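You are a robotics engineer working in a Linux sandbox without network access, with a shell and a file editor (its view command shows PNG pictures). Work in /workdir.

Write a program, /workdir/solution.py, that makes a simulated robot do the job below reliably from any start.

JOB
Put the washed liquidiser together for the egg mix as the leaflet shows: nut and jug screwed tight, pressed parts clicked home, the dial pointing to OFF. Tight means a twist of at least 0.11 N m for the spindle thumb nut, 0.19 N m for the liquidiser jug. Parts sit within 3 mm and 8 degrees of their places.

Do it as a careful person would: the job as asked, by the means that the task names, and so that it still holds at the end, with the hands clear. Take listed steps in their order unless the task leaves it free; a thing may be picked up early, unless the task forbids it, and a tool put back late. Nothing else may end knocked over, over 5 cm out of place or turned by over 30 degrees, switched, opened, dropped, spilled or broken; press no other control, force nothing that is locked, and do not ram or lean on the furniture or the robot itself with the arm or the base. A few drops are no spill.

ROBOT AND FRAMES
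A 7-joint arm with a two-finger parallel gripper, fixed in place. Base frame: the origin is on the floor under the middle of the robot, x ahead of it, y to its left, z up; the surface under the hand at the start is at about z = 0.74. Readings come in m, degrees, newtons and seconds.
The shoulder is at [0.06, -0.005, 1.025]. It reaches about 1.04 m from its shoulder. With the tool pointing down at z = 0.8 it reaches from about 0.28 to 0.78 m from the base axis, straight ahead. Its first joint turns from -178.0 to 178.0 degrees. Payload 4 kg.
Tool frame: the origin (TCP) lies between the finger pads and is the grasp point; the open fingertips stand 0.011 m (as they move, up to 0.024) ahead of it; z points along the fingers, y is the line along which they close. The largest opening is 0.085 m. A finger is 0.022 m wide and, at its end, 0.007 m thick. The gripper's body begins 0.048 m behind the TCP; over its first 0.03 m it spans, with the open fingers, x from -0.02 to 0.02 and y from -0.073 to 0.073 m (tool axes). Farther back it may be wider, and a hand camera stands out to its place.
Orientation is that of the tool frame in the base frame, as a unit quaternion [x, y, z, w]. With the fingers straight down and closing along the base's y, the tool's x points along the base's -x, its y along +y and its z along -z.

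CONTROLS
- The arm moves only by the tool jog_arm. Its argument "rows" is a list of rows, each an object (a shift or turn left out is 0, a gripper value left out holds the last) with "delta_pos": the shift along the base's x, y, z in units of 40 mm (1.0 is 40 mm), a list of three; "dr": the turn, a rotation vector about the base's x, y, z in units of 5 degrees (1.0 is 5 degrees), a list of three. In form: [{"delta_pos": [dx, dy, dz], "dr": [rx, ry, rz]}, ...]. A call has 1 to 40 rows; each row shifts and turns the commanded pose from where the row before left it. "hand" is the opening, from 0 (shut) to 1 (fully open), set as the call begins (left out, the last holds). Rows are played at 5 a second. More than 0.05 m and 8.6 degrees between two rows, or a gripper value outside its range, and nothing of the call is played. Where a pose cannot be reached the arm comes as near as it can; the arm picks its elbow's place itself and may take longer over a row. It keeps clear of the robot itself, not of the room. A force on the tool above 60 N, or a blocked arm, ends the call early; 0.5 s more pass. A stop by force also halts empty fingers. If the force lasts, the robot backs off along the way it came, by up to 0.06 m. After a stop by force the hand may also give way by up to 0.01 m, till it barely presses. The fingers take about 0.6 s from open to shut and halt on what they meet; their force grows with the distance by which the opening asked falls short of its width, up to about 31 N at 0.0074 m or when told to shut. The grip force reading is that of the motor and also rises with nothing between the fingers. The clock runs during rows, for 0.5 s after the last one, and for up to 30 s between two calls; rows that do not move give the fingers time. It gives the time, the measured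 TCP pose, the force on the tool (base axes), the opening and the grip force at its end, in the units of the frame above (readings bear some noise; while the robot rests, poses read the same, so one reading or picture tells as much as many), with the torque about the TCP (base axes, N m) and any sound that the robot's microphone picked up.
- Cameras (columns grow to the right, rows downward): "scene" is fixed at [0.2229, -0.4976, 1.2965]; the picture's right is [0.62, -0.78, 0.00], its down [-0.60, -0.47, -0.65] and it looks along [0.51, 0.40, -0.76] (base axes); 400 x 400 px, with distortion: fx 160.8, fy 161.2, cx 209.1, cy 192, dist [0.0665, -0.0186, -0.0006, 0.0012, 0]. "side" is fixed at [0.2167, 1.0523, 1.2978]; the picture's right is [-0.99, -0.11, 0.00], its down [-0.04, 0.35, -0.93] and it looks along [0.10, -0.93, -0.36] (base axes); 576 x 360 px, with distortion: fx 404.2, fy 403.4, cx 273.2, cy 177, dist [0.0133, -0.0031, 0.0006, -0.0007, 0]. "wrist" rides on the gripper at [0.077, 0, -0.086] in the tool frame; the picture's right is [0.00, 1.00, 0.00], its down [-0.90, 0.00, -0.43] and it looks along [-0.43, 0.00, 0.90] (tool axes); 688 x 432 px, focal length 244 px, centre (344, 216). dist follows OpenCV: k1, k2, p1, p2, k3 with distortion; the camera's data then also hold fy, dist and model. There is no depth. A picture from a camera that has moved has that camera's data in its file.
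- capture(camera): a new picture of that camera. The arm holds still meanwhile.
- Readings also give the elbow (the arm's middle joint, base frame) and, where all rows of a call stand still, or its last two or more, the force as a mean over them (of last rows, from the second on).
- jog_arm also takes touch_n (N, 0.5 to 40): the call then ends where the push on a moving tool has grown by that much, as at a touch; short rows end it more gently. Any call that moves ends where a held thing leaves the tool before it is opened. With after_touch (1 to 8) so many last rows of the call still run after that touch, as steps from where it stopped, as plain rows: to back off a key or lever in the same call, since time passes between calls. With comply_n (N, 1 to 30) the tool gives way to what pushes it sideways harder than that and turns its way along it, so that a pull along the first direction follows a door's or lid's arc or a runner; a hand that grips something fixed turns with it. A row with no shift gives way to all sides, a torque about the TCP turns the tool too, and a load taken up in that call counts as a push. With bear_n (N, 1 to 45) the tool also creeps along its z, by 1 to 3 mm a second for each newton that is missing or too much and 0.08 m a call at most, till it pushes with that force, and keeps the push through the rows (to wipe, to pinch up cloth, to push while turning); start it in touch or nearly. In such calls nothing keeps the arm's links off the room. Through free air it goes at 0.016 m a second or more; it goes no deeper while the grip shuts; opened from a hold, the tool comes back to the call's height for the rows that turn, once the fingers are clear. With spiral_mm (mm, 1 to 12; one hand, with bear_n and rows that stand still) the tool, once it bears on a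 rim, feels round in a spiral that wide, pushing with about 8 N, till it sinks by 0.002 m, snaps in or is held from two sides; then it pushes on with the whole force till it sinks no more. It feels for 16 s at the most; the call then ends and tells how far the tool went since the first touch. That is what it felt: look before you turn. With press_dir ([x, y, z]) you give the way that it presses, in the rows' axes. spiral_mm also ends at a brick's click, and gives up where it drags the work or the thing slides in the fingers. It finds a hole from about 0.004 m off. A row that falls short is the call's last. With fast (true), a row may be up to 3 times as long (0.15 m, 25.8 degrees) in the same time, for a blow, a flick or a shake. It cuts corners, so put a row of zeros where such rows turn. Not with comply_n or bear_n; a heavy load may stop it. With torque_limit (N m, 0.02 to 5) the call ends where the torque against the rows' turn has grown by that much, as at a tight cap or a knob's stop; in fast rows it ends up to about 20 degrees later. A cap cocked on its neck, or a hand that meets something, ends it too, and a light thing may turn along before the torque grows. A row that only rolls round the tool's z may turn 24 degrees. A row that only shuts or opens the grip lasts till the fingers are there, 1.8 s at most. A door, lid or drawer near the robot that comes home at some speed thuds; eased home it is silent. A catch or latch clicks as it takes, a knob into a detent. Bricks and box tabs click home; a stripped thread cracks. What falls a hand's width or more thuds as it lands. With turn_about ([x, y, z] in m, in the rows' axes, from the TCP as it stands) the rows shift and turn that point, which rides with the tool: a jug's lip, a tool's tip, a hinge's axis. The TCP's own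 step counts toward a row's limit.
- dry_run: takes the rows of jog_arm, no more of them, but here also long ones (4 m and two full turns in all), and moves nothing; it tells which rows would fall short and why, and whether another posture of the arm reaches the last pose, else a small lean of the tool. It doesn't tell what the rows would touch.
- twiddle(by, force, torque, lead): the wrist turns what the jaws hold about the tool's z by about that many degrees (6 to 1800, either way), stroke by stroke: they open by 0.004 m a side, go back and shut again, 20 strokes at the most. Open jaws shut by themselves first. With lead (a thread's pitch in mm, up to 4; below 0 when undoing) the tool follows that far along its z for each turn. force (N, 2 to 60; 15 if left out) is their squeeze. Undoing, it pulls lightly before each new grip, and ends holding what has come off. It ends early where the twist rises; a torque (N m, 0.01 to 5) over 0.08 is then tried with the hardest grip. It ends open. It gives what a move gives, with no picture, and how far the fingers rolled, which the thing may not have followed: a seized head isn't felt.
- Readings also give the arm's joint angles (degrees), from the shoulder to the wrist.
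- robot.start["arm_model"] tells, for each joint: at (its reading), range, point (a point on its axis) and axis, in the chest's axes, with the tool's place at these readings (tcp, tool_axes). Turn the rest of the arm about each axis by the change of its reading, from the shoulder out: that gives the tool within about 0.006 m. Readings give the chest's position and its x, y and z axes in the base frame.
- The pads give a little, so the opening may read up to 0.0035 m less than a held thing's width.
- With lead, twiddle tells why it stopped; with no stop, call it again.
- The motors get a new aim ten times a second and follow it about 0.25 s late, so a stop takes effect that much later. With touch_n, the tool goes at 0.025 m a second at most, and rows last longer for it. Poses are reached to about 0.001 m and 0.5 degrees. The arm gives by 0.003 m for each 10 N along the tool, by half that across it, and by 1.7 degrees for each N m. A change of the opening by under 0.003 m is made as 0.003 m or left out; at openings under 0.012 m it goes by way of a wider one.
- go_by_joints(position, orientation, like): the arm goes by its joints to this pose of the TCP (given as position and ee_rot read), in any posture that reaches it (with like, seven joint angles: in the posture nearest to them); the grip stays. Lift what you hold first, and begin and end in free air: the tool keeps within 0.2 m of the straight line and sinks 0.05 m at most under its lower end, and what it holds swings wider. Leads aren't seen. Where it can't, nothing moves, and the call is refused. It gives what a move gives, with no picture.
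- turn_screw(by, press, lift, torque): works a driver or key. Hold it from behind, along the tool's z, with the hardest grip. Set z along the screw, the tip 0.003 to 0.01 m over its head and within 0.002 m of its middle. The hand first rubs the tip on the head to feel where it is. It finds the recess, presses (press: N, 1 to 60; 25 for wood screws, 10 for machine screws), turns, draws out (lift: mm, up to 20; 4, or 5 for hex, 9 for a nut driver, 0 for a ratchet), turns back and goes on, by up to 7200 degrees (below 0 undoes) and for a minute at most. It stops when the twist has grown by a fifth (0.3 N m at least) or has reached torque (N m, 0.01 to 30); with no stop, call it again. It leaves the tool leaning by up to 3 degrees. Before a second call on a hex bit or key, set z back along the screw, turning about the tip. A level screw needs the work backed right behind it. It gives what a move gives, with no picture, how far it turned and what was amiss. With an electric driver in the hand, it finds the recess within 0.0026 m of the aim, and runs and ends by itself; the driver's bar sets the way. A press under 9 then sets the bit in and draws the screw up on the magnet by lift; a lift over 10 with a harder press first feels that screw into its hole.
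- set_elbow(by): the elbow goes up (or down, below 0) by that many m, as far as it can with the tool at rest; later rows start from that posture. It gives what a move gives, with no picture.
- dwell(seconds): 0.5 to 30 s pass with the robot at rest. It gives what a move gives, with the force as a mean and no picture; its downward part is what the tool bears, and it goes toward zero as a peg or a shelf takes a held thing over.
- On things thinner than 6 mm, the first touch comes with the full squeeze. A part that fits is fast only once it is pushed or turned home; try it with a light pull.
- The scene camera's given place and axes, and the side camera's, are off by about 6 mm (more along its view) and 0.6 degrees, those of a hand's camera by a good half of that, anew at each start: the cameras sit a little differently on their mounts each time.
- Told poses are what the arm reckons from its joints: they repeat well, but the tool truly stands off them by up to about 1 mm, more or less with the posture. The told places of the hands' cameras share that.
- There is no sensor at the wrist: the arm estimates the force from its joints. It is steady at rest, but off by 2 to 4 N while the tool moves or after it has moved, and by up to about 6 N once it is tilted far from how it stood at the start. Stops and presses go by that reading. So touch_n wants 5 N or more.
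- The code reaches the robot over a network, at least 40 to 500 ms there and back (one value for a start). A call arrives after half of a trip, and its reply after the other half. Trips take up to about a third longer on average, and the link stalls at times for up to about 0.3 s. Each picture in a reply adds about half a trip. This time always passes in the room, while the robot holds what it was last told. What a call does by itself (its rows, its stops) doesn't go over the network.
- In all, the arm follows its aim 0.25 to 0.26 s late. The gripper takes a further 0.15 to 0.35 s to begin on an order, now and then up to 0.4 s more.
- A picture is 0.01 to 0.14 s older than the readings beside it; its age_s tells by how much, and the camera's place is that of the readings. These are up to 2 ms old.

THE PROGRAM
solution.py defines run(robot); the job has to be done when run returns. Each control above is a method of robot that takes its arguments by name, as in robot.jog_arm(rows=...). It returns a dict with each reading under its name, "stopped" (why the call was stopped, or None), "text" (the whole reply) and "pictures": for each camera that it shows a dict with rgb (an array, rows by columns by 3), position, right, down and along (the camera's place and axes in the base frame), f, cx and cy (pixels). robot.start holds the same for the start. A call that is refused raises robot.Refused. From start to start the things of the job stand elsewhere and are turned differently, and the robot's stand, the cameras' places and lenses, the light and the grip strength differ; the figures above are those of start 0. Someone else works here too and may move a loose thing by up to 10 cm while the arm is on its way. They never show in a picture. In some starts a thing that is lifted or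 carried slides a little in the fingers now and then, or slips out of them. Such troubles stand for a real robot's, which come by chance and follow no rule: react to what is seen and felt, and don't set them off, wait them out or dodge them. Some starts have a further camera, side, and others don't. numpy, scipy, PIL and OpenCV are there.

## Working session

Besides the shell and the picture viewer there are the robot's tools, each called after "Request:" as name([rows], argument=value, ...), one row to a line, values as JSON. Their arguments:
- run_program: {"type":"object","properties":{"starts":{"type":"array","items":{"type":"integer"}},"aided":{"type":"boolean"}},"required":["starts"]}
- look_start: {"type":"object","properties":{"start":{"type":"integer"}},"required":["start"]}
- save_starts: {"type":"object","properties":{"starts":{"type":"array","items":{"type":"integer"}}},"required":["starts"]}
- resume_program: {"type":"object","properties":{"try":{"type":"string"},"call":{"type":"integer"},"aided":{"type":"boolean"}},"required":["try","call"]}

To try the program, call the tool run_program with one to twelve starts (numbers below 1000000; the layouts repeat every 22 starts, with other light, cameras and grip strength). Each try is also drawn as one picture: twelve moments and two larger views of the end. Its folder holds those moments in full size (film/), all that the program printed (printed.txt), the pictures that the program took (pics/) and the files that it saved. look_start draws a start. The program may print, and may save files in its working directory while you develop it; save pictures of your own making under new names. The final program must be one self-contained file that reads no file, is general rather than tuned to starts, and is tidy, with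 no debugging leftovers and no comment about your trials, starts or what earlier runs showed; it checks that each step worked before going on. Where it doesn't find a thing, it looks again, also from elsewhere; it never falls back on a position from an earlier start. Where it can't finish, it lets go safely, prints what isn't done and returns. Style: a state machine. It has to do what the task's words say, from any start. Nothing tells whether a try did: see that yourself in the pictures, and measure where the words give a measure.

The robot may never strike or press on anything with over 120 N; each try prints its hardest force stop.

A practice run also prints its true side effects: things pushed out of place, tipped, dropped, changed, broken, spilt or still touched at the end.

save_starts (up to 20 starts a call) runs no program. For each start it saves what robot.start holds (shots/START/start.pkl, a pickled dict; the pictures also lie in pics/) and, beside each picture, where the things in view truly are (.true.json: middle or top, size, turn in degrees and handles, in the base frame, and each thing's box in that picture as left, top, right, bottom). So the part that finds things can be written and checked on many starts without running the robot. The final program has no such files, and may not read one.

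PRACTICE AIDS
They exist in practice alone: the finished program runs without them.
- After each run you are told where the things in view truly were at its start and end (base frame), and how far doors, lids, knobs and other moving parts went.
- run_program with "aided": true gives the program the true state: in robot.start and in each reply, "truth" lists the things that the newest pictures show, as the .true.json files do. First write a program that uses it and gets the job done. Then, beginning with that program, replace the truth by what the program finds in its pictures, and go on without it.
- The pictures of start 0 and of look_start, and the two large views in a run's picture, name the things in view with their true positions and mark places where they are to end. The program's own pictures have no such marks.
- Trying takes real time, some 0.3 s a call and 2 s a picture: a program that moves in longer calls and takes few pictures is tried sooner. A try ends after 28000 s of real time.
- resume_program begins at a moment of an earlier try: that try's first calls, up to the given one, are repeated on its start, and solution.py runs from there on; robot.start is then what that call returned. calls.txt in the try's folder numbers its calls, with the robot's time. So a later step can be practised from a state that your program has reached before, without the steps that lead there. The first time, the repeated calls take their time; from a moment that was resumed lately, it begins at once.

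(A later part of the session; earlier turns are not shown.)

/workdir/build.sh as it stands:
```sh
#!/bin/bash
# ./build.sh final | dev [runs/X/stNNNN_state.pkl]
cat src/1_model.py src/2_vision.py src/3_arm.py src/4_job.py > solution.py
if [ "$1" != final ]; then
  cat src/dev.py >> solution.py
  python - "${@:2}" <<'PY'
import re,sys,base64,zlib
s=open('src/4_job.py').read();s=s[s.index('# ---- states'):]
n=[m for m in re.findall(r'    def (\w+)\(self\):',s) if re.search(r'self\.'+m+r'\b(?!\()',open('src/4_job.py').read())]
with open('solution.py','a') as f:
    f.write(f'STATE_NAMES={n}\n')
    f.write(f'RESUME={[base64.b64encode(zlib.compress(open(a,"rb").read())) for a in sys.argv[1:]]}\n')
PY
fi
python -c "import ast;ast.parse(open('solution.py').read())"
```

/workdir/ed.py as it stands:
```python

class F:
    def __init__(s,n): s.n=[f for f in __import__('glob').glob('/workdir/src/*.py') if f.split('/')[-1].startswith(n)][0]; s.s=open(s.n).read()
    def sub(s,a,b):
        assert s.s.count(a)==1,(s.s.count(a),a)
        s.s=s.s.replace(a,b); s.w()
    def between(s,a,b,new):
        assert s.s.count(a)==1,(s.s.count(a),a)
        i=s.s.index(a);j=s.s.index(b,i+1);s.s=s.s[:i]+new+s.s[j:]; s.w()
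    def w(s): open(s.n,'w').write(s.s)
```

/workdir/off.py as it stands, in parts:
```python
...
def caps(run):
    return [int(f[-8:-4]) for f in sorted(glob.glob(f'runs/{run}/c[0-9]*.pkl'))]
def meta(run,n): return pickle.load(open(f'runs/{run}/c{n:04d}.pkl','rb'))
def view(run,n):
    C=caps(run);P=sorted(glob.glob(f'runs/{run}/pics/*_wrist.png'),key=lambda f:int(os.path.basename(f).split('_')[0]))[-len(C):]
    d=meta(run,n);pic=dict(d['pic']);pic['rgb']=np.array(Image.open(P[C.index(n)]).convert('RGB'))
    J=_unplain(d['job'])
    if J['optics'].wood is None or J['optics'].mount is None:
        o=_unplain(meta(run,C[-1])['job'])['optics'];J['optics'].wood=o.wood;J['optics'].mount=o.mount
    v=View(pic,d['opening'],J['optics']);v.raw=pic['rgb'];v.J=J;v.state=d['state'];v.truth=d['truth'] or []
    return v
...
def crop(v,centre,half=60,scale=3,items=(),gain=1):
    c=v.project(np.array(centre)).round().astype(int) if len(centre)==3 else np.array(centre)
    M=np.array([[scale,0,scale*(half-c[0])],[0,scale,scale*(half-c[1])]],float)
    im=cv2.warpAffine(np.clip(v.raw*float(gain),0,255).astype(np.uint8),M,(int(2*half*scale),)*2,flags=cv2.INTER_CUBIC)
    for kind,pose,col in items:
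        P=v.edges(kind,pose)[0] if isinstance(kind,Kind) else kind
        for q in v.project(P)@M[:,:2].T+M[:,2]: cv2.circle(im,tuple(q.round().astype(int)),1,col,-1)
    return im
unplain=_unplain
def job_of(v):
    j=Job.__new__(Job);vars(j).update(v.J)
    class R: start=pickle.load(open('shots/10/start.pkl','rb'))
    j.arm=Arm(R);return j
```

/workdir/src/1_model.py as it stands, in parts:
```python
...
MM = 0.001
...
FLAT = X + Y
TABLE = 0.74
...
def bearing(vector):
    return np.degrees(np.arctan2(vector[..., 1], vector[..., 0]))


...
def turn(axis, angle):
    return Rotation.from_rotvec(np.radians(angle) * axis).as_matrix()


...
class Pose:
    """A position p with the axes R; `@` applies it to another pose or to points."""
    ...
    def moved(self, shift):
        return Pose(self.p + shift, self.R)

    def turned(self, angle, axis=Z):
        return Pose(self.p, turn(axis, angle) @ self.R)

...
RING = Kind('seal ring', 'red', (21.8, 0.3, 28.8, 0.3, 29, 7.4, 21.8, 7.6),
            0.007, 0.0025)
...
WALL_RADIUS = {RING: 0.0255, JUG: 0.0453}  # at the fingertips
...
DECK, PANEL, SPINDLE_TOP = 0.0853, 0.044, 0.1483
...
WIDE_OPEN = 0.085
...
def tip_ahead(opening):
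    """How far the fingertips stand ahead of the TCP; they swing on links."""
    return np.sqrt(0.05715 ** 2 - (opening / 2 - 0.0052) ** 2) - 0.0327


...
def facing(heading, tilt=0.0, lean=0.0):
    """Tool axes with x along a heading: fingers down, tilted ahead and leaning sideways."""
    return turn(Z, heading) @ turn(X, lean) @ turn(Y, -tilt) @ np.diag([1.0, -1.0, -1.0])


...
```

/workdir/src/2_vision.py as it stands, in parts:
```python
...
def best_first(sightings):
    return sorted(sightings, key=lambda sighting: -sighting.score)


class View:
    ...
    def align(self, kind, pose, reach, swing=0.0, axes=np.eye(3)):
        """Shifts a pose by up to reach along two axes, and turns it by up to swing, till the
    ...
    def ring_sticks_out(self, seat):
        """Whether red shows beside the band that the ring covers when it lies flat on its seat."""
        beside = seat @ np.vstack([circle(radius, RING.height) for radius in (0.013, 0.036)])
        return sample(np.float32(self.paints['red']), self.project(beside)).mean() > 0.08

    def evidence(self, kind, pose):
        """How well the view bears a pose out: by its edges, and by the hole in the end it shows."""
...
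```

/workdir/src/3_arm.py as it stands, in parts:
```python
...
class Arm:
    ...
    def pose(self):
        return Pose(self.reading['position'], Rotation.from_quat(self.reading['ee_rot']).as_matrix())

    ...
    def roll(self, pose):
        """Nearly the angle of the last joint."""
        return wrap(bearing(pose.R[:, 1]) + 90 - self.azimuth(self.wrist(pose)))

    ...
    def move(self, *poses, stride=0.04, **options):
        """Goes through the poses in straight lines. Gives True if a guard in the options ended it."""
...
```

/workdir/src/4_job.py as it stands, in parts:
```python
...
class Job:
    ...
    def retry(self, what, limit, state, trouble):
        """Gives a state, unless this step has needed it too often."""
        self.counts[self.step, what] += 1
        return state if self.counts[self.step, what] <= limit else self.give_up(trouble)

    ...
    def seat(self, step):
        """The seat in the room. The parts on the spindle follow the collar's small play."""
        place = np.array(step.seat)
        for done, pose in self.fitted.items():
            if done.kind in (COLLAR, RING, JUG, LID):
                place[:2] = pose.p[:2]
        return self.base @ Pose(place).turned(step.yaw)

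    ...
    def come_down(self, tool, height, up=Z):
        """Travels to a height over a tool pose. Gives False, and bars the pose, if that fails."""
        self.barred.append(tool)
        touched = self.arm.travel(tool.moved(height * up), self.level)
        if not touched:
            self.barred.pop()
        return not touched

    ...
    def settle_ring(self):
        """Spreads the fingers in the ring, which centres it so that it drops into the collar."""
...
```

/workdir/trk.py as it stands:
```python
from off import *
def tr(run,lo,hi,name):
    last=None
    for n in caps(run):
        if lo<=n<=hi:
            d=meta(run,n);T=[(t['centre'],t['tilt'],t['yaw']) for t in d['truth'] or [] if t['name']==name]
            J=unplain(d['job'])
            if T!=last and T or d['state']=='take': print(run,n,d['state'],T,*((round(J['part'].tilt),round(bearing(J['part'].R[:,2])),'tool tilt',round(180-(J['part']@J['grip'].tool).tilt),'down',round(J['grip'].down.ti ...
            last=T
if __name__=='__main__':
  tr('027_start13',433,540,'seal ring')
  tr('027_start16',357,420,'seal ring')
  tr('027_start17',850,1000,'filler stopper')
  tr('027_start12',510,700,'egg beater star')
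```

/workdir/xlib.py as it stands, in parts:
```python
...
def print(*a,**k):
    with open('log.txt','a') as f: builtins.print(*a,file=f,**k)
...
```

```bash
cd /workdir && python sm.py 030; python -c "
from trk import *
tr('030_start19',0,2000,'seal ring')
print(caps('030_start19'))
"; sed -n 1,60p runs/030_start19/log.txt | cut -c1-220
```

```text
030_start19  ring@282:c<SETTLE_RING284>rc<SETTLE_RING297>rc<SETTLE_RING310>rc<SETTLE_RING323>rc<BACK336>
     END 8 the seal ring lies askew real 72
030_start19 284 check [([0.586, -0.184, 0.86], 30, -135.0)]
030_start19 297 check [([0.587, -0.183, 0.86], 30, -138.0)]
030_start19 310 check [([0.59, -0.182, 0.861], 32, -139.0)]
030_start19 323 check [([0.589, -0.18, 0.861], 31, -138.0)]
030_start19 336 check [([0.593, -0.18, 0.864], 25, -144.0)]
[284, 297, 310, 323, 336]
STATE check ring call 282 real 0 cpu 1
     . 283 jog {'hand': 1.0} t 604.6 [0.5814, -0.1883, 0.9119] F [-2.3, 0.8, -2.5] w 0.0851 0.1 j [-19, 40, 1, 74, -1, 66, 1]
   fit 284 base 0.34 shift [-0.3 -0. ] err [-0.2 -1.3  0. ] yaw -0.2 tilt 0
   fit 284 ring 0.14 shift [-1.2  2.8] err [-4.7 -2.3  3.3] yaw 0.0 tilt 30
STATE settle_ring ring call 284 real 3 cpu 2
     . 285 jog {'hand': 0.224} t 607.0 [0.5814, -0.1882, 0.9119] F [-2.3, 0.9, -2.5] w 0.0187 0.1 j [-19, 40, 1, 74, -1, 66, 1]
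     . 286 jog {} t 608.2 [0.5814, -0.1881, 0.9394] F [-0.2, 0.0, -1.0] w 0.0187 0.0 j [-19, 38, 1, 72, -1, 70, 1]
     . 287 go_ {} t 611.2 [0.5813, -0.1881, 0.9399] F [-0.5, 0.2, -1.5] w 0.0187 0.1 j [-21, 38, -1, 72, 1, 70, 44]
     . 288 jog {} t 612.0 [0.5813, -0.188, 0.9397] F [-0.5, 0.2, -1.5] w 0.0187 0.1 j [-21, 38, -1, 72, 1, 70, 44]
     . 289 jog {'touch_n': 12} t 613.4 [0.5809, -0.1878, 0.9189] F [-0.5, 0.0, 1.3] w 0.0187 0.0 j [-21, 39, -1, 74, 1, 67, 44]
     . 290 jog {'touch_n': 5} t 616.5 [0.5809, -0.1879, 0.8802] F [-2.2, 0.8, 0.7] w 0.0184 0.1 j [-21, 41, -1, 77, 1, 61, 44] stopped in row 12: touch
     . 291 jog {'hand': 0.353} t 618.3 [0.5809, -0.1879, 0.8808] F [-1.5, 1.1, 0.0] w 0.0304 0.0 j [-21, 41, -1, 77, 1, 61, 44]
STATE release ring call 291 real 12 cpu 2 touch 11.9
     . 292 jog {'hand': 0.224} t 619.7 [0.5807, -0.1879, 0.8808] F [-2.2, 1.2, -0.4] w 0.02 0.2 j [-21, 41, -1, 77, 1, 62, 44]
     . 293 jog {} t 621.4 [0.5808, -0.1877, 0.8889] F [-2.5, 1.0, -2.5] w 0.0196 0.1 j [-21, 41, -1, 77, 1, 62, 44]
     . 294 jog {'hand': 0.141} t 623.3 [0.5809, -0.1876, 0.8889] F [-2.6, 0.9, -2.4] w 0.0121 0.0 j [-21, 41, -1, 77, 1, 62, 44]
     . 295 jog {} t 624.7 [0.5807, -0.1879, 0.9341] F [-1.3, 1.1, -1.3] w 0.0121 0.1 j [-21, 38, -2, 73, 1, 69, 44]
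STATE check ring call 295 real 17 cpu 2
     . 296 jog {'hand': 1.0} t 626.5 [0.5808, -0.188, 0.934] F [-1.5, 1.0, -1.1] w 0.0848 0.1 j [-21, 38, -2, 73, 1, 69, 44]
   fit 297 base 0.39 shift [-0.3  0.1] err [-1.3 -0.7  0. ] yaw -0.3 tilt 0
   fit 297 ring 0.15 shift [-1.6 -1.7] err [-9.3 -3.3  3.3] yaw 0.0 tilt 30
STATE settle_ring ring call 297 real 19 cpu 2
     . 298 jog {'hand': 0.224} t 628.6 [0.5808, -0.188, 0.934] F [-1.4, 1.0, -1.0] w 0.0193 0.1 j [-21, 38, -2, 73, 1, 69, 44]
     . 299 jog {} t 629.8 [0.5806, -0.1878, 0.9407] F [-0.7, 0.7, -2.3] w 0.0193 0.0 j [-21, 38, -2, 72, 1, 70, 44]
     . 300 go_ {} t 635.1 [0.5799, -0.1879, 0.9393] F [-1.1, 0.8, -1.4] w 0.0193 0.1 j [-20, 38, 1, 72, -1, 70, -44]
     . 301 jog {} t 635.9 [0.58, -0.1879, 0.9393] F [-1.1, 0.8, -1.5] w 0.0193 0.0 j [-20, 38, 1, 72, -1, 70, -44]
     . 302 jog {'touch_n': 12} t 637.4 [0.5803, -0.1881, 0.9187] F [-1.6, 0.3, -0.9] w 0.0193 0.0 j [-20, 39, 1, 74, -1, 67, -44]
     . 303 jog {'touch_n': 5} t 640.7 [0.5801, -0.1883, 0.8775] F [-1.7, 0.3, 1.3] w 0.0193 0.0 j [-20, 41, 1, 78, -1, 61, -44] stopped in row 13: touch
     . 304 jog {'hand': 0.353} t 642.1 [0.5803, -0.1881, 0.8779] F [-3.6, -1.0, 0.7] w 0.0295 0.1 j [-19, 41, 1, 78, -1, 61, -44]
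STATE release ring call 304 real 30 cpu 2 touch 9.0
     . 305 jog {'hand': 0.224} t 643.5 [0.5805, -0.1881, 0.8767] F [-1.8, -0.4, -0.1] w 0.0196 0.0 j [-19, 42, 1, 78, -1, 61, -44]
     . 306 jog {} t 645.0 [0.5802, -0.188, 0.8852] F [-2.1, 0.0, -3.0] w 0.0196 0.1 j [-19, 41, 1, 77, -1, 62, -44]
     . 307 jog {'hand': 0.141} t 646.4 [0.5802, -0.1881, 0.8853] F [-2.1, 0.1, -3.0] w 0.0115 0.0 j [-19, 41, 1, 77, -1, 62, -44]
     . 308 jog {} t 647.9 [0.5807, -0.1881, 0.931] F [0.2, 0.5, -2.2] w 0.0115 0.1 j [-19, 38, 2, 73, -1, 68, -44]
STATE check ring call 308 real 34 cpu 2
     . 309 jog {'hand': 1.0} t 649.9 [0.5807, -0.1881, 0.9308] F [0.2, 0.5, -2.3] w 0.0848 0.0 j [-19, 38, 2, 73, -1, 68, -44]
   fit 310 base 0.28 shift [0.3 0.4] err [ 1.  -0.9  0. ] yaw -0.0 tilt 0
   fit 310 ring 0.17 shift [-6.   5.7] err [-4.5 -4.7  3.3] yaw 0.0 tilt 32
STATE settle_ring ring call 310 real 36 cpu 2
     . 311 jog {'hand': 0.224} t 652.1 [0.5807, -0.1881, 0.9308] F [0.2, 0.5, -2.3] w 0.0196 0.1 j [-19, 38, 2, 73, -1, 68, -44]
     . 312 jog {} t 653.3 [0.5804, -0.188, 0.94] F [-1.1, 0.2, -1.2] w 0.0196 0.0 j [-19, 38, 2, 72, -1, 70, -44]
     . 313 go_ {} t 658.5 [0.5808, -0.1882, 0.9394] F [-0.3, 1.1, -1.2] w 0.0196 0.0 j [-20, 38, -1, 72, 0, 70, 44]
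     . 314 jog {} t 659.3 [0.5808, -0.1882, 0.9393] F [-0.3, 1.1, -1.1] w 0.0196 0.0 j [-20, 38, -1, 72, 0, 70, 44]
     . 315 jog {'touch_n': 12} t 660.9 [0.5806, -0.1881, 0.9191] F [-1.0, 1.1, 1.5] w 0.0196 0.0 j [-20, 39, -1, 74, 1, 67, 44]
     . 316 jog {'touch_n': 5} t 664.0 [0.5814, -0.1879, 0.8797] F [-1.6, 1.3, 1.9] w 0.0196 0.0 j [-20, 42, -1, 77, 1, 61, 44] stopped in row 13: touch
     . 317 jog {'hand': 0.353} t 665.4 [0.5813, -0.1882, 0.88] F [-1.1, 0.5, 1.2] w 0.0308 0.1 j [-20, 41, -1, 77, 1, 61, 44]
STATE release ring call 317 real 46 cpu 2 touch 11.1
     . 318 jog {'hand': 0.224} t 666.9 [0.5812, -0.1879, 0.8798] F [-0.8, 1.1, 0.3] w 0.0209 0.0 j [-20, 41, -1, 77, 1, 61, 44]
     . 319 jog {} t 668.5 [0.5808, -0.1879, 0.888] F [-0.7, 0.3, -2.7] w 0.0209 0.0 j [-20, 41, -1, 77, 1, 62, 44]
     . 320 jog {'hand': 0.141} t 669.9 [0.5809, -0.188, 0.8881] F [-0.9, 0.4, -2.8] w 0.0115 0.1 j [-20, 41, -1, 77, 1, 62, 44]
     . 321 jog {} t 671.2 [0.5808, -0.188, 0.9335] F [-0.8, 0.0, -2.5] w 0.0115 0.1 j [-20, 38, -1, 73, 1, 69, 44]
STATE check ring call 321 real 50 cpu 2
     . 322 jog {'hand': 1.0} t 673.3 [0.5809, -0.188, 0.9334] F [-0.9, 0.1, -2.7] w 0.0851 0.0 j [-20, 38, -1, 73, 1, 69, 44]
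   fit 323 base 0.40 shift [-0.2  0.2] err [-1.1 -0.8  0. ] yaw -0.3 tilt 0
   fit 323 ring 0.13 shift [0.  4.3] err [-10.5   0.7   2.3] yaw 0.0 tilt 31
STATE settle_ring ring call 323 real 52 cpu 3
     . 324 jog {'hand': 0.224} t 675.3 [0.5809, -0.188, 0.9334] F [-0.8, 0.0, -2.7] w 0.0196 0.0 j [-20, 38, -1, 73, 1, 69, 44]
     . 325 jog {} t 676.5 [0.5809, -0.1882, 0.9403] F [-0.7, -0.3, -2.7] w 0.0196 0.1 j [-20, 38, -1, 72, 1, 70, 44]
     . 326 go_ {} t 681.8 [0.5805, -0.1879, 0.9398] F [-1.1, -0.2, 0.0] w 0.0196 0.1 j [-19, 38, 2, 72, -2, 70, -44]
     . 327 jog {} t 682.6 [0.5805, -0.188, 0.9398] F [-1.0, -0.2, 0.0] w 0.0196 0.1 j [-19, 38, 2, 72, -1, 70, -44]
```

```bash
cd /workdir && cat mont.py; python -c "
from off import *
ims=[]
for n in (284,297,310,336):
    v=view('030_start19',n)
    ims.append(crop(v,(0.581,-0.188,0.86),90,1.5))
Image.fromarray(np.hstack(ims)).save('v/r030.png')
"
```

```text
import sys
from PIL import Image
def mont(files,out,cols=2,scale=1,rot=False,crop=None):
    ims=[Image.open(f).convert('RGB') if isinstance(f,str) else Image.fromarray(f) for f in files]
    if crop: ims=[m.crop(crop) for m in ims]
    if rot: ims=[m.rotate(180) for m in ims]
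    ims=[m.resize((int(m.size[0]*scale),int(m.size[1]*scale)),Image.LANCZOS) for m in ims]
    W=max(m.size[0] for m in ims);H=max(m.size[1] for m in ims)
    o=Image.new('RGB',(W*cols,H*((len(ims)+cols-1)//cols)))
    for i,m in enumerate(ims): o.paste(m,((i%cols)*W,(i//cols)*H))
    o.save(out)
```

View /workdir/v/r030.png

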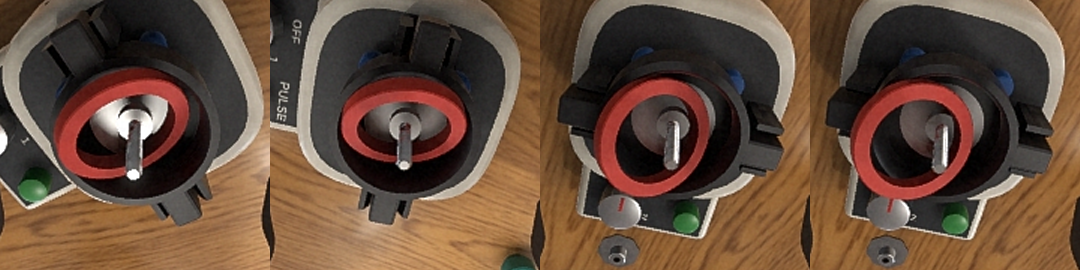

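```bash
cd /workdir && cat > t.py <<'E'
from off import *
for n in (284,297,310,323,336):
    v=view('030_start19',n);j=job_of(v);seat=j.seat(j.step)
    t=[t for t in v.truth if t['name']=='seal ring'][0];c=[t for t in v.truth if t['name']=='jug collar'][0]
    d=np.array(t['centre'])-c['centre']
    t0=time.time()
    G=[seat.turned(h)@Pose((0.01,0,0.0135),turn(Y,-30)) for h in range(0,360,15)]
    B=best_first(v.align(RING,g,6*MM) for g in G)
    print(n,'true dir',round(bearing(d)),d*1000,[(round(b.pose.yaw),round(float(b.score),2)) for b in B[:5]],'flat',v.align(RING,seat,5*MM).score,time.time()-t0)
import glob
for r in sorted(glob.glob('runs/02[58]_*')):
    r=r[5:]
    for n in caps(r):
        d=meta(r,n)
        if d['state']=='check' and unplain(d['job'])['step'].kind is RING:
            v=view(r,n);j=job_of(v);seat=j.seat(j.step)
            G=[seat.turned(h)@Pose((0.01,0,0.0135),turn(Y,-30)) for h in range(0,360,15)]
            B=best_first(v.align(RING,g,6*MM) for g in G)
            print(r,n,[(round(b.pose.yaw),round(float(b.score),2)) for b in B[:2]],'flat',v.align(RING,seat,5*MM).score,v.ring_sticks_out(seat))
E
python t.py
```

```text
284 true dir 22 [ 5.  2. -3.] [(26, 0.31), (41, 0.21), (56, 0.18), (11, 0.17), (116, 0.15)] flat 0.14820589629538414 0.9146795272827148
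297 true dir 31 [ 5.  3. -3.] [(26, 0.33), (41, 0.18), (11, 0.18), (-124, 0.16), (56, 0.16)] flat 0.15640176973052364 0.802577018737793
310 true dir 30 [ 7.  4. -2.] [(26, 0.33), (41, 0.28), (56, 0.24), (71, 0.22), (86, 0.21)] flat 0.14494264908313914 0.8301122188568115
323 true dir 36 [ 7.  5. -2.] [(26, 0.26), (41, 0.25), (56, 0.16), (11, 0.16), (71, 0.14)] flat 0.13283698669393024 0.8888752460479736
336 true dir 24 [11.  5.  1.] [(26, 0.26), (41, 0.25), (11, 0.23), (56, 0.2), (71, 0.18)] flat 0.11196718203554083 0.8286581039428711
025_start11 333 [(141, 0.17), (156, 0.15)] flat 0.2260524674124894 False
025_start21 284 [(-133, 0.18), (-148, 0.16)] flat 0.23140147267851413 False
025_start4 299 [(116, 0.18), (131, 0.18)] flat 0.2755371076411838 False
025_start9 313 [(134, 0.15), (149, 0.14)] flat 0.2266280955400487 False
028_start0 311 [(115, 0.16), (130, 0.15)] flat 0.23035796272725903 False
028_start1 319 [(124, 0.18), (109, 0.17)] flat 0.2766507730913393 False
028_start10 355 [(147, 0.14), (42, 0.13)] flat 0.2664837369738737 False
028_start18 328 [(117, 0.17), (-123, 0.17)] flat 0.25798823833052154 False
028_start19 284 [(26, 0.31), (41, 0.21)] flat 0.14461989579569334 True
028_start2 307 [(128, 0.16), (113, 0.15)] flat 0.23387364440045147 False
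028_start3 304 [(93, 0.15), (108, 0.15)] flat 0.22008145597634082 False
028_start33 333 [(142, 0.18), (157, 0.17)] flat 0.22474779556792387 False
```

```bash
cd /workdir && cat > t.py <<'E'
from ed import F
f=F('2')
f.between("    def ring_sticks_out(self, seat):","    def evidence(",'''    def leaning_ring(self, seat):
        """The heading of the ring's high side, if it leans on the collar's rim; else None."""
        leans = [seat.turned(heading) @ RING_LEANING for heading in range(0, 360, 15)]
        best = best_first(self.align(RING, guess, 6 * MM) for guess in [seat, *leans])[0]
        return best.pose.yaw if best.pose.tilt > 10 and best.score > 0.17 else None

''')
f=F('1')
f.sub("JUG_TAPER = 5\n","RING_LEANING = Pose((0.01, 0, 0.0135), turn(Y, -30))  # over its seat, with one side on the collar's rim\nJUG_TAPER = 5\n")
f=F('4')
f.sub('''        if self.kind is RING and view.ring_sticks_out(seat):
            return self.retry('settlings', 4, self.settle_ring, 'the seal ring lies askew')
''','''        if self.kind is RING and (heading := view.leaning_ring(seat)) is not None:
            self.part = Pose(seat.p).turned(heading)
            return self.retry('nudges', 4, self.nudge_ring, 'the seal ring lies askew')
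''')
f.between("    def settle_ring(self):","    # ---- states: ending",'''    def nudge_ring(self):
        """Slides the ring's high side off the collar's rim with one finger, so that it drops in."""
        outward = self.part.R[:, 0]
        over_rim = self.part.p * FLAT + (TABLE + COLLAR_TOP + 0.002 + tip_ahead(WIDE_OPEN)) * Z
        tool = min((Pose(over_rim, facing(self.part.yaw + side)) for side in (-90, 90)),
                   key=lambda pose: abs(self.arm.roll(pose)))
        if self.come_down(tool.moved(0.012 * outward), 0):
            self.arm.move(tool.moved((WALL_RADIUS[RING] - WIDE_OPEN / 2) * outward), stride=0.003, touch_n=7)
            self.arm.move(tool, stride=0.006)
        self.arm.move(self.arm.aim.moved(0.02 * Z), tool.moved(0.04 * Z))
        return self.check

''')
f=F('1')
f.sub("DECK, PANEL, SPINDLE_TOP = 0.0853, 0.044, 0.1483","PANEL, DECK, COLLAR_TOP, SPINDLE_TOP = 0.044, 0.0853, 0.1223, 0.1483")
E
python t.py && ./build.sh dev runs/028_start19/st0282_check.pkl
```

```text
(no output)
```

Request:
resume_program(try="028_start19", call=282, aided=true)

```text
start 19: the program ran to its end; ended at 1313 s after 248 calls; force stops 0; side effects: none; picture: runs/031_start19/film.png
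truly, at the start (base frame, m): liquidiser base middle [0.575, -0.156, 0.798], turned -169.0 degrees; jug collar middle [0.482, 0.231, 0.765], turned -92.0 degrees; seal ring middle [0.415, 0.352, 0.744], turned -77.0 degrees; frothing disc middle [0.555, 0.007, 0.746], turned -77.0 degrees; egg beater star middle [0.712, 0.319, 0.746], turned -78.0 degrees; drive gear middle [0.594, 0.211, 0.746], turned -15.0 degrees; rubber buffer middle [0.682, 0.216, 0.746], turned -124.0 degrees; rubber buffer middle [0.441, -0.112, 0.746], turned -84.0 degrees; rubber buffer middle [0.647, 0.064, 0.746], turned 176.0 degrees; rubber buffer middle [0.465, -0.075, 0.746], turned -127.0 degrees; spindle thumb nut middle [0.704, 0.268, 0.748], turned 92.0 degrees; liquidiser jug middle [0.755, -0.187, 0.806], turned 0.0 degrees; jug lid middle [0.649, -0.529, 0.754], turned -176.0 degrees; filler stopper middle [0.447, -0.37, 0.752], turned -163.0 degrees; speed dial middle [0.48, 0.091, 0.749], turned -89.0 degrees; pulse button middle [0.595, -0.35, 0.747], turned -92.0 degrees
truly, at the end (base frame, m): liquidiser base middle [0.575, -0.156, 0.798], turned -169.0 degrees; jug collar middle [0.582, -0.186, 0.863], turned -170.0 degrees; frothing disc middle [0.583, -0.187, 0.857], turned -85.0 degrees; egg beater star middle [0.582, -0.187, 0.87], turned -109.0 degrees; spindle thumb nut middle [0.582, -0.186, 0.885], turned 96.0 degrees; liquidiser jug middle [0.565, -0.189, 0.918], turned -171.0 degrees; jug lid middle [0.582, -0.186, 0.99], turned -156.0 degrees; filler stopper middle [0.582, -0.186, 1.007], turned -135.0 degrees; speed dial middle [0.58, -0.085, 0.793], turned -170.0 degrees; pulse button middle [0.531, -0.095, 0.792], turned -104.0 degrees
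The liquidiser is put together.
```

```bash
cd /workdir; python sm.py 031; python -c "
from trk import *
tr('031_start19',0,2000,'seal ring')
"; sed -n 28,42p runs/031_start19/log.txt | cut -c1-180; grep -n "ring" runs/031_start19/log.txt | tail -3
```

```text
031_start19  ring@282:c<NUDGE_RING284>c. star@319:lat<PUT333>latuir(0.2)c nut@368:latuin(5.6)gngngnc[2172].. jug@420:latuijgjgjrc[362].. stopper@529:<BACK529>
     END 15 None real 785
031_start19 284 check [([0.586, -0.184, 0.86], 30, -135.0)]
031_start19 293 check [([0.582, -0.186, 0.847], 0, -139.0)]
031_start19 305 take [([0.582, -0.186, 0.847], 0, -139.0)] 0 0 tool tilt 0 down 0 0.015
031_start19 319 check [([0.583, -0.186, 0.847], 0, -139.0)]
031_start19 331 take [([0.583, -0.186, 0.847], 0, -139.0)] 0 0 tool tilt 5 down 0 0.016
031_start19 354 take [([0.583, -0.186, 0.847], 0, -139.0)] 0 0 tool tilt 0 down 0 0.016
031_start19 368 check [([0.583, -0.185, 0.847], 0, -139.0)]
031_start19 380 take [([0.583, -0.185, 0.847], 0, -139.0)] 0 0 tool tilt 0 down 0 0.02
031_start19 410 check [([0.582, -0.186, 0.847], 0, -137.0)]
031_start19 432 take [([0.582, -0.186, 0.847], 0, -137.0)] 0 0 tool tilt 5 down 0 0.004
031_start19 472 check [([0.583, -0.186, 0.847], 0, -139.0)]
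031_start19 484 take [([0.583, -0.186, 0.847], 0, -139.0)] 0 0 tool tilt 15 down 0 0.042
031_start19 512 take [([0.583, -0.186, 0.847], 0, -139.0)] 0 0 tool tilt 0 down 0 0.034
031_start19 529 check [([0.584, -0.186, 0.847], 0, -139.0)]
   fit 284 ring 0.11 shift [1.8 2.9] err [-11.7  -2.1  16.8] yaw 0.0 tilt 30
   fit 284 ring 0.09 shift [ 2.8 -2.7] err [-10.4 -10.3  16.8] yaw 0.0 tilt 30
STATE nudge_ring ring call 284 real 3 cpu 2
     . 285 jog {} t 607.5 [0.5815, -0.1883, 0.9397] F [-1.2, 0.6, -1.7] w 0.0851 0.0 j [-19, 38, 1, 72, -1, 70, 1]
     . 286 go_ {} t 610.6 [0.5842, -0.1799, 0.9395] F [-1.7, 0.2, -1.6] w 0.0851 0.0 j [-19, 38, 1, 72, -1, 70, -45]
     . 287 jog {} t 611.4 [0.5914, -0.1828, 0.94] F [-2.5, 0.4, -1.7] w 0.0851 0.0 j [-19, 39, 1, 70, -1, 71, -44]
     . 288 jog {'touch_n': 12} t 614.6 [0.5914, -0.1828, 0.8744] F [-1.2, 0.5, 1.8] w 0.0851 0.0 j [-18, 43, 1, 76, -1, 61, -44]
     . 289 jog {'touch_n': 7} t 617.2 [0.5659, -0.1954, 0.8747] F [0.2, 0.6, -1.2] w 0.0851 0.0 j [-21, 40, 1, 81, -1, 59, -42]
     . 290 jog {} t 618.4 [0.5811, -0.1879, 0.8742] F [-2.3, 0.1, -0.6] w 0.0851 0.1 j [-19, 42, 1, 78, -1, 60, -43]
     . 291 jog {} t 619.4 [0.5807, -0.1877, 0.9142] F [-1.0, 0.2, -1.5] w 0.0851 0.0 j [-19, 39, 2, 75, -1, 66, -43]
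STATE check ring call 291 real 10 cpu 2
     . 292 jog {'hand': 1.0} t 620.4 [0.5809, -0.1878, 0.9143] F [-0.9, 0.4, -1.1] w 0.0851 0.0 j [-19, 39, 2, 75, -1, 66, -43]
   fit 293 base 0.28 shift [0.3 0.2] err [ 1.  -0.9  0. ] yaw -0.2 tilt 0
   fit 293 ring 0.27 shift [-0.2  0.9] err [ 1.1 -0.5  0.3] yaw 0.0 tilt 0
   fit 293 ring 0.27 shift [-0.1  1. ] err [ 1.2 -0.5  0.3] yaw 0.0 tilt 0
65:   fit 293 ring 0.14 shift [6.5 2.8] err [ 0.7 -5.6 13.8] yaw 0.0 tilt 0
66:   fit 293 ring 0.13 shift [4.8 3.6] err [ 1.1 -6.5 13.8] yaw 0.0 tilt 0
67:STATE choose ring call 293 real 12 cpu 3
```

```bash
cd /workdir && cat > t.py <<'E'
from ed import F
f=F('4')
f.sub("    BASE_VIEWS = (-140","    # The views of the base: the hand's roll, and how much nearer to the robot and higher it stands.\n    BASE_VIEWS = (-140")
E
python t.py && ./build.sh dev
```

```text
(no output)
```

Request:
run_program(starts=[46,49,50,51,52,55,56,57], aided=true)

```text
start 46: the program ran to its end; ended at 1777 s after 715 calls; force stops 0; side effects: none; picture: runs/032_start46/film.png
truly, at the start (base frame, m): liquidiser base middle [0.645, -0.177, 0.798], turned -98.0 degrees; jug collar middle [0.6, 0.165, 0.765], turned 44.0 degrees; seal ring middle [0.609, 0.322, 0.744], turned 107.0 degrees; frothing disc middle [0.594, 0.037, 0.746], turned 39.0 degrees; egg beater star middle [0.68, 0.417, 0.746], turned 62.0 degrees; drive gear middle [0.712, -0.045, 0.746], turned -129.0 degrees; rubber buffer middle [0.585, -0.042, 0.746], turned -148.0 degrees; rubber buffer middle [0.758, -0.072, 0.746], turned -24.0 degrees; rubber buffer middle [0.531, 0.305, 0.746], turned 178.0 degrees; rubber buffer middle [0.724, 0.141, 0.746], turned -177.0 degrees; spindle thumb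 nut middle [0.783, 0.325, 0.748], turned -159.0 degrees; liquidiser jug middle [0.704, -0.345, 0.806], turned -94.0 degrees; jug lid middle [0.435, -0.57, 0.754], turned 165.0 degrees; filler stopper middle [0.838, -0.183, 0.752], turned 32.0 degrees; speed dial middle [0.437, -0.272, 0.749], turned 73.0 degrees; pulse button middle [0.384, -0.321, 0.747], turned 104.0 degrees
truly, at the end (base frame, m): liquidiser base middle [0.645, -0.177, 0.798], turned -98.0 degrees; jug collar middle [0.676, -0.181, 0.863], turned 81.0 degrees; seal ring middle [0.677, -0.18, 0.847], turned 54.0 degrees; frothing disc middle [0.676, -0.181, 0.857], turned 10.0 degrees; egg beater star middle [0.676, -0.181, 0.87], turned 19.0 degrees; spindle thumb nut middle [0.676, -0.181, 0.885], turned -25.0 degrees; liquidiser jug middle [0.673, -0.199, 0.918], turned -98.0 degrees; jug lid middle [0.676, -0.181, 0.99], turned -152.0 degrees; filler stopper middle [0.676, -0.181, 1.007], turned 25.0 degrees; speed dial middle [0.58, -0.148, 0.793], turned -98.0 degrees
The liquidiser is put together.

start 49: the program ran to its end; ended at 1563 s after 637 calls; force stops 0; side effects: none; picture: runs/032_start49/film.png
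truly, at the start (base frame, m): liquidiser base middle [0.597, -0.141, 0.798], turned -86.0 degrees; jug collar middle [0.565, 0.282, 0.765], turned -49.0 degrees; seal ring middle [0.649, 0.485, 0.744], turned 67.0 degrees; frothing disc middle [0.524, 0.092, 0.746], turned 22.0 degrees; egg beater star middle [0.693, 0.018, 0.746], turned -131.0 degrees; drive gear middle [0.462, -0.023, 0.746], turned -120.0 degrees; rubber buffer middle [0.449, 0.043, 0.746], turned 54.0 degrees; rubber buffer middle [0.335, 0.227, 0.746], turned -79.0 degrees; rubber buffer middle [0.594, 0.083, 0.746], turned 19.0 degrees; rubber buffer middle [0.67, 0.21, 0.746], turned -176.0 degrees; spindle thumb nut middle [0.473, 0.418, 0.748], turned -90.0 degrees; liquidiser jug middle [0.6, -0.337, 0.806], turned -124.0 degrees; jug lid middle [0.425, -0.505, 0.754], turned 43.0 degrees; filler stopper middle [0.409, -0.017, 0.752], turned 85.0 degrees; speed dial middle [0.439, -0.225, 0.749], turned -106.0 degrees; pulse button middle [0.437, -0.073, 0.747], turned 155.0 degrees
truly, at the end (base frame, m): liquidiser base middle [0.595, -0.136, 0.798], turned -91.0 degrees; jug collar middle [0.626, -0.136, 0.863], turned -91.0 degrees; seal ring middle [0.627, -0.136, 0.847], turned 103.0 degrees; frothing disc middle [0.626, -0.135, 0.857], turned -9.0 degrees; egg beater star middle [0.626, -0.136, 0.87], turned -151.0 degrees; spindle thumb nut middle [0.626, -0.136, 0.885], turned -101.0 degrees; liquidiser jug middle [0.626, -0.154, 0.918], turned -91.0 degrees; jug lid middle [0.626, -0.136, 0.99], turned 81.0 degrees; filler stopper middle [0.626, -0.136, 1.007], turned 68.0 degrees; speed dial middle [0.527, -0.116, 0.793], turned -91.0 degrees; leaflet middle [0.864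, 0.141, 0.873], turned -88.0 degrees
The liquidiser is put together.

start 50: the program ran to its end; ended at 2088 s after 803 calls; force stops 0; side effects: none; picture: runs/032_start50/film.png
truly, at the start (base frame, m): liquidiser base middle [0.571, 0.088, 0.798], turned -10.0 degrees; jug collar middle [0.667, 0.329, 0.765], turned -45.0 degrees; seal ring middle [0.4, 0.23, 0.744], turned 42.0 degrees; frothing disc middle [0.518, 0.456, 0.746], turned 146.0 degrees; egg beater star middle [0.609, 0.585, 0.746], turned 13.0 degrees; drive gear middle [0.711, 0.04, 0.746], turned 26.0 degrees; rubber buffer middle [0.721, 0.463, 0.746], turned -117.0 degrees; rubber buffer middle [0.466, 0.239, 0.746], turned 98.0 degrees; spindle thumb nut middle [0.411, 0.377, 0.748], turned 177.0 degrees; liquidiser jug middle [0.644, -0.202, 0.806], turned 6.0 degrees; jug lid middle [0.479, -0.281, 0.754], turned -111.0 degrees; filler stopper middle [0.581, -0.11, 0.752], turned -170.0 degrees; speed dial middle [0.448, -0.067, 0.749], turned 47.0 degrees; pulse button middle [0.693, -0.338, 0.747], turned 76.0 degrees
truly, at the end (base frame, m): liquidiser base middle [0.571, 0.088, 0.798], turned -10.0 degrees; jug collar middle [0.576, 0.119, 0.863], turned -11.0 degrees; seal ring middle [0.575, 0.119, 0.847], turned 24.0 degrees; frothing disc middle [0.575, 0.119, 0.857], turned 111.0 degrees; egg beater star middle [0.576, 0.119, 0.87], turned 111.0 degrees; rubber buffer middle [0.604, 0.137, 0.832], turned -150.0 degrees; spindle thumb nut middle [0.576, 0.119, 0.885], turned -175.0 degrees; liquidiser jug middle [0.593, 0.115, 0.918], turned -11.0 degrees; jug lid middle [0.576, 0.119, 0.99], turned -66.0 degrees; filler stopper middle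 [0.576, 0.119, 1.007], turned -87.0 degrees; speed dial middle [0.541, 0.025, 0.793], turned -11.0 degrees; pulse button middle [0.59, 0.016, 0.792], turned 162.0 degrees; leaflet middle [0.876, 0.261, 0.873], turned -84.0 degrees
The liquidiser is put together.

start 51: the program ran to its end; ended at 1271 s after 519 calls; force stops 0; side effects: none; picture: runs/032_start51/film.png
truly, at the start (base frame, m): liquidiser base middle [0.349, -0.531, 0.798], turned -154.0 degrees; jug collar middle [0.583, -0.311, 0.765], turned -4.0 degrees; seal ring middle [0.575, -0.088, 0.744], turned -147.0 degrees; frothing disc middle [0.396, -0.241, 0.746], turned 154.0 degrees; egg beater star middle [0.7, -0.197, 0.746], turned -131.0 degrees; drive gear middle [0.409, -0.32, 0.746], turned 109.0 degrees; rubber buffer middle [0.4, -0.404, 0.746], turned 29.0 degrees; rubber buffer middle [0.441, -0.284, 0.746], turned 90.0 degrees; rubber buffer middle [0.447, -0.35, 0.746], turned 98.0 degrees; rubber buffer middle [0.494, -0.116, 0.746], turned 6.0 degrees; spindle thumb nut middle [0.484, -0.436, 0.748], turned -159.0 degrees; liquidiser jug middle [0.421, -0.775, 0.806], turned -141.0 degrees; jug lid middle [0.098, -0.476, 0.754], turned 99.0 degrees; filler stopper middle [0.231, -0.652, 0.752], turned 97.0 degrees; speed dial middle [0.108, -0.74, 0.749], turned 28.0 degrees; pulse button middle [0.34, -0.728, 0.747], turned -162.0 degrees
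truly, at the end (base frame, m): liquidiser base middle [0.349, -0.531, 0.798], turned -154.0 degrees; jug collar middle [0.363, -0.559, 0.863], turned 27.0 degrees; seal ring middle [0.362, -0.56, 0.847], turned 163.0 degrees; frothing disc middle [0.363, -0.56, 0.857], turned 131.0 degrees; egg beater star middle [0.363, -0.56, 0.87], turned -154.0 degrees; drive gear middle [0.363, -0.559, 0.831], turned 85.0 degrees; rubber buffer middle [0.352, -0.59, 0.832], turned -127.0 degrees; spindle thumb nut middle [0.363, -0.559, 0.885], turned -133.0 degrees; liquidiser jug middle [0.47, -0.712, 0.775], turned 179.0 degrees; jug lid middle [0.098, -0.476, 0.754], turned 99.0 degrees; filler stopper middle [0.231, -0.652, 0.752], turned 97.0 degrees; speed dial middle [0.336, -0.462, 0.793], turned -154.0 degrees; pulse button middle [0.291, -0.484, 0.792], turned 129.0 degrees
Stopped: the liquidiser jug was not found. Not fitted: liquidiser jug, jug lid, filler stopper.

start 52: the program ran to its end; ended at 1356 s after 547 calls; force stops 0; side effects: none; picture: runs/032_start52/film.png
truly, at the start (base frame, m): liquidiser base middle [0.683, 0.047, 0.798], turned 15.0 degrees; jug collar middle [0.496, 0.006, 0.765], turned 99.0 degrees; seal ring middle [0.527, 0.441, 0.744], turned -122.0 degrees; frothing disc middle [0.587, 0.288, 0.746], turned -104.0 degrees; egg beater star middle [0.68, 0.354, 0.746], turned 32.0 degrees; drive gear middle [0.431, 0.376, 0.746], turned -38.0 degrees; rubber buffer middle [0.409, 0.052, 0.746], turned 128.0 degrees; rubber buffer middle [0.512, 0.284, 0.746], turned -108.0 degrees; rubber buffer middle [0.353, 0.074, 0.746], turned -103.0 degrees; rubber buffer middle [0.715, 0.419, 0.746], turned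 -156.0 degrees; spindle thumb nut middle [0.308, 0.231, 0.748], turned -47.0 degrees; liquidiser jug middle [0.745, -0.188, 0.806], turned -37.0 degrees; jug lid middle [0.473, -0.286, 0.754], turned 75.0 degrees; filler stopper middle [0.492, -0.127, 0.752], turned 22.0 degrees; speed dial middle [0.562, 0.146, 0.749], turned 1.0 degrees; pulse button middle [0.566, -0.42, 0.747], turned 97.0 degrees
truly, at the end (base frame, m): liquidiser base middle [0.683, 0.047, 0.798], turned 15.0 degrees; jug collar middle [0.676, 0.077, 0.863], turned 14.0 degrees; seal ring middle [0.676, 0.076, 0.847], turned -163.0 degrees; frothing disc middle [0.676, 0.077, 0.857], turned -146.0 degrees; egg beater star middle [0.676, 0.077, 0.87], turned 15.0 degrees; drive gear middle [0.675, 0.077, 0.831], turned -73.0 degrees; rubber buffer middle [0.659, 0.049, 0.832], turned -124.0 degrees; rubber buffer middle [0.647, 0.094, 0.832], turned 174.0 degrees; spindle thumb nut middle [0.676, 0.077, 0.885], turned -42.0 degrees; liquidiser jug middle [0.694, 0.081, 0.918], turned 13.0 degrees; jug lid middle [0.676, 0.077, 0.99], turned 121.0 degrees; filler stopper middle [0.676, 0.077, 1.007], turned 41.0 degrees; speed dial middle [0.682, -0.023, 0.793], turned 15.0 degrees; pulse button middle [0.731, -0.01, 0.792], turned 93.0 degrees; leaflet middle [0.892, 0.26, 0.873], turned -90.0 degrees
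The liquidiser is put together.

start 55: the program ran to its end; ended at 1265 s after 508 calls; force stops 0; side effects: none; picture: runs/032_start55/film.png
truly, at the start (base frame, m): liquidiser base middle [0.386, -0.591, 0.798], turned 126.0 degrees; jug collar middle [0.638, -0.442, 0.765], turned -127.0 degrees; seal ring middle [0.294, -0.191, 0.744], turned -100.0 degrees; frothing disc middle [0.733, -0.267, 0.746], turned -172.0 degrees; egg beater star middle [0.635, -0.173, 0.746], turned 15.0 degrees; drive gear middle [0.499, -0.24, 0.746], turned 71.0 degrees; rubber buffer middle [0.662, -0.277, 0.746], turned -124.0 degrees; rubber buffer middle [0.509, -0.193, 0.746], turned -111.0 degrees; rubber buffer middle [0.272, -0.378, 0.746], turned -89.0 degrees; rubber buffer middle [0.552, -0.198, 0.746], turned 67.0 degrees; spindle thumb nut middle [0.454, -0.461, 0.748], turned -123.0 degrees; liquidiser jug middle [0.443, -0.848, 0.806], turned -32.0 degrees; jug lid middle [0.136, -0.686, 0.754], turned 139.0 degrees; filler stopper middle [0.161, -0.57, 0.752], turned 32.0 degrees; speed dial middle [0.257, -0.694, 0.749], turned -20.0 degrees; pulse button middle [0.116, -0.524, 0.747], turned -122.0 degrees
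truly, at the end (base frame, m): liquidiser base middle [0.386, -0.591, 0.798], turned 126.0 degrees; jug collar middle [0.638, -0.442, 0.765], turned -127.0 degrees; seal ring middle [0.294, -0.191, 0.744], turned -100.0 degrees; frothing disc middle [0.733, -0.267, 0.746], turned -172.0 degrees; egg beater star middle [0.635, -0.173, 0.746], turned 15.0 degrees; drive gear middle [0.499, -0.24, 0.746], turned 71.0 degrees; rubber buffer middle [0.662, -0.277, 0.746], turned -124.0 degrees; rubber buffer middle [0.509, -0.193, 0.746], turned -111.0 degrees; rubber buffer middle [0.57, -0.22, 0.746], turned 38.0 degrees; spindle thumb nut middle [0.454, -0.461, 0.748], turned -123.0 degrees; liquidiser jug middle [0.443, -0.848, 0.806], turned -32.0 degrees; jug lid middle [0.136, -0.686, 0.754], turned 139.0 degrees; filler stopper middle [0.161, -0.57, 0.752], turned 32.0 degrees; speed dial middle [0.452, -0.567, 0.793], turned 126.0 degrees; pulse button middle [0.423, -0.526, 0.792], turned -144.0 degrees; leaflet middle [0.791, -0.539, 0.873], turned -133.0 degrees
Stopped: the rubber buffer could not be fitted. Not fitted: rubber buffer, rubber buffer, rubber buffer, drive gear, jug collar, seal ring, frothing disc, egg beater star, spindle thumb nut, liquidiser jug, jug lid, filler stopper.

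start 56: the program ran to its end; ended at 1380 s after 551 calls; force stops 0; side effects: none; picture: runs/032_start56/film.png
truly, at the start (base frame, m): liquidiser base middle [0.498, -0.079, 0.798], turned -90.0 degrees; jug collar middle [0.673, 0.093, 0.765], turned 103.0 degrees; seal ring middle [0.308, 0.305, 0.744], turned 24.0 degrees; frothing disc middle [0.381, 0.202, 0.746], turned 130.0 degrees; egg beater star middle [0.617, 0.27, 0.746], turned -75.0 degrees; drive gear middle [0.49, 0.133, 0.746], turned -25.0 degrees; rubber buffer middle [0.736, 0.391, 0.746], turned -62.0 degrees; rubber buffer middle [0.453, 0.041, 0.746], turned -89.0 degrees; liquidiser jug middle [0.805, -0.195, 0.806], turned 177.0 degrees; jug lid middle [0.655, -0.368, 0.754], turned -118.0 degrees; filler stopper middle [0.637, -0.117, 0.752], turned -34.0 degrees; speed dial middle [0.538, -0.445, 0.749], turned 11.0 degrees; pulse button middle [0.659, -0.263, 0.747], turned -38.0 degrees
truly, at the end (base frame, m): liquidiser base middle [0.497, -0.077, 0.798], turned -92.0 degrees; jug collar middle [0.528, -0.077, 0.863], turned 88.0 degrees; seal ring middle [0.529, -0.076, 0.847], turned -44.0 degrees; frothing disc middle [0.529, -0.076, 0.857], turned 90.0 degrees; egg beater star middle [0.529, -0.077, 0.87], turned -93.0 degrees; drive gear middle [0.528, -0.077, 0.831], turned -44.0 degrees; liquidiser jug middle [0.527, -0.095, 0.918], turned -93.0 degrees; jug lid middle [0.528, -0.077, 0.99], turned -100.0 degrees; filler stopper middle [0.528, -0.077, 1.007], turned -16.0 degrees; speed dial middle [0.429, -0.056, 0.793], turned -91.0 degrees
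The liquidiser is put together.

start 57: the program ran to its end; ended at 1627 s after 618 calls; force stops 0; side effects: none; picture: runs/032_start57/film.png
truly, at the start (base frame, m): liquidiser base middle [0.371, -0.532, 0.798], turned 176.0 degrees; jug collar middle [0.61, -0.349, 0.765], turned -83.0 degrees; seal ring middle [0.541, -0.231, 0.744], turned 30.0 degrees; frothing disc middle [0.427, -0.212, 0.746], turned 128.0 degrees; egg beater star middle [0.646, -0.114, 0.746], turned 46.0 degrees; drive gear middle [0.741, -0.253, 0.746], turned -154.0 degrees; rubber buffer middle [0.552, -0.443, 0.746], turned -33.0 degrees; rubber buffer middle [0.748, -0.172, 0.746], turned -138.0 degrees; rubber buffer middle [0.505, -0.103, 0.746], turned 82.0 degrees; rubber buffer middle [0.543, -0.606, 0.746], turned -110.0 degrees; spindle thumb nut middle [0.697, -0.164, 0.748], turned 145.0 degrees; liquidiser jug middle [0.192, -0.772, 0.806], turned 73.0 degrees; jug lid middle [0.073, -0.449, 0.754], turned -75.0 degrees; filler stopper middle [0.064, -0.832, 0.752], turned -39.0 degrees; speed dial middle [0.304, -0.329, 0.749], turned 15.0 degrees; pulse button middle [0.195, -0.469, 0.747], turned -99.0 degrees
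truly, at the end (base frame, m): liquidiser base middle [0.371, -0.533, 0.798], turned 176.0 degrees; jug collar middle [0.371, -0.564, 0.863], turned 176.0 degrees; seal ring middle [0.372, -0.565, 0.847], turned -1.0 degrees; frothing disc middle [0.372, -0.564, 0.857], turned 94.0 degrees; egg beater star middle [0.372, -0.564, 0.87], turned -3.0 degrees; drive gear middle [0.369, -0.563, 0.831], turned 135.0 degrees; rubber buffer middle [0.394, -0.542, 0.832], turned -122.0 degrees; rubber buffer middle [0.345, -0.585, 0.832], turned 95.0 degrees; spindle thumb nut middle [0.371, -0.564, 0.885], turned 145.0 degrees; liquidiser jug middle [0.353, -0.562, 0.918], turned 175.0 degrees; jug lid middle [0.371, -0.564, 0.99], turned -48.0 degrees; filler stopper middle [0.371, -0.564, 1.007], turned -39.0 degrees; speed dial middle [0.395, -0.466, 0.793], turned 176.0 degrees; pulse button middle [0.345, -0.463, 0.792], turned -82.0 degrees; leaflet middle [0.734, -0.602, 0.873], turned -137.0 degrees
The liquidiser is put together.
```

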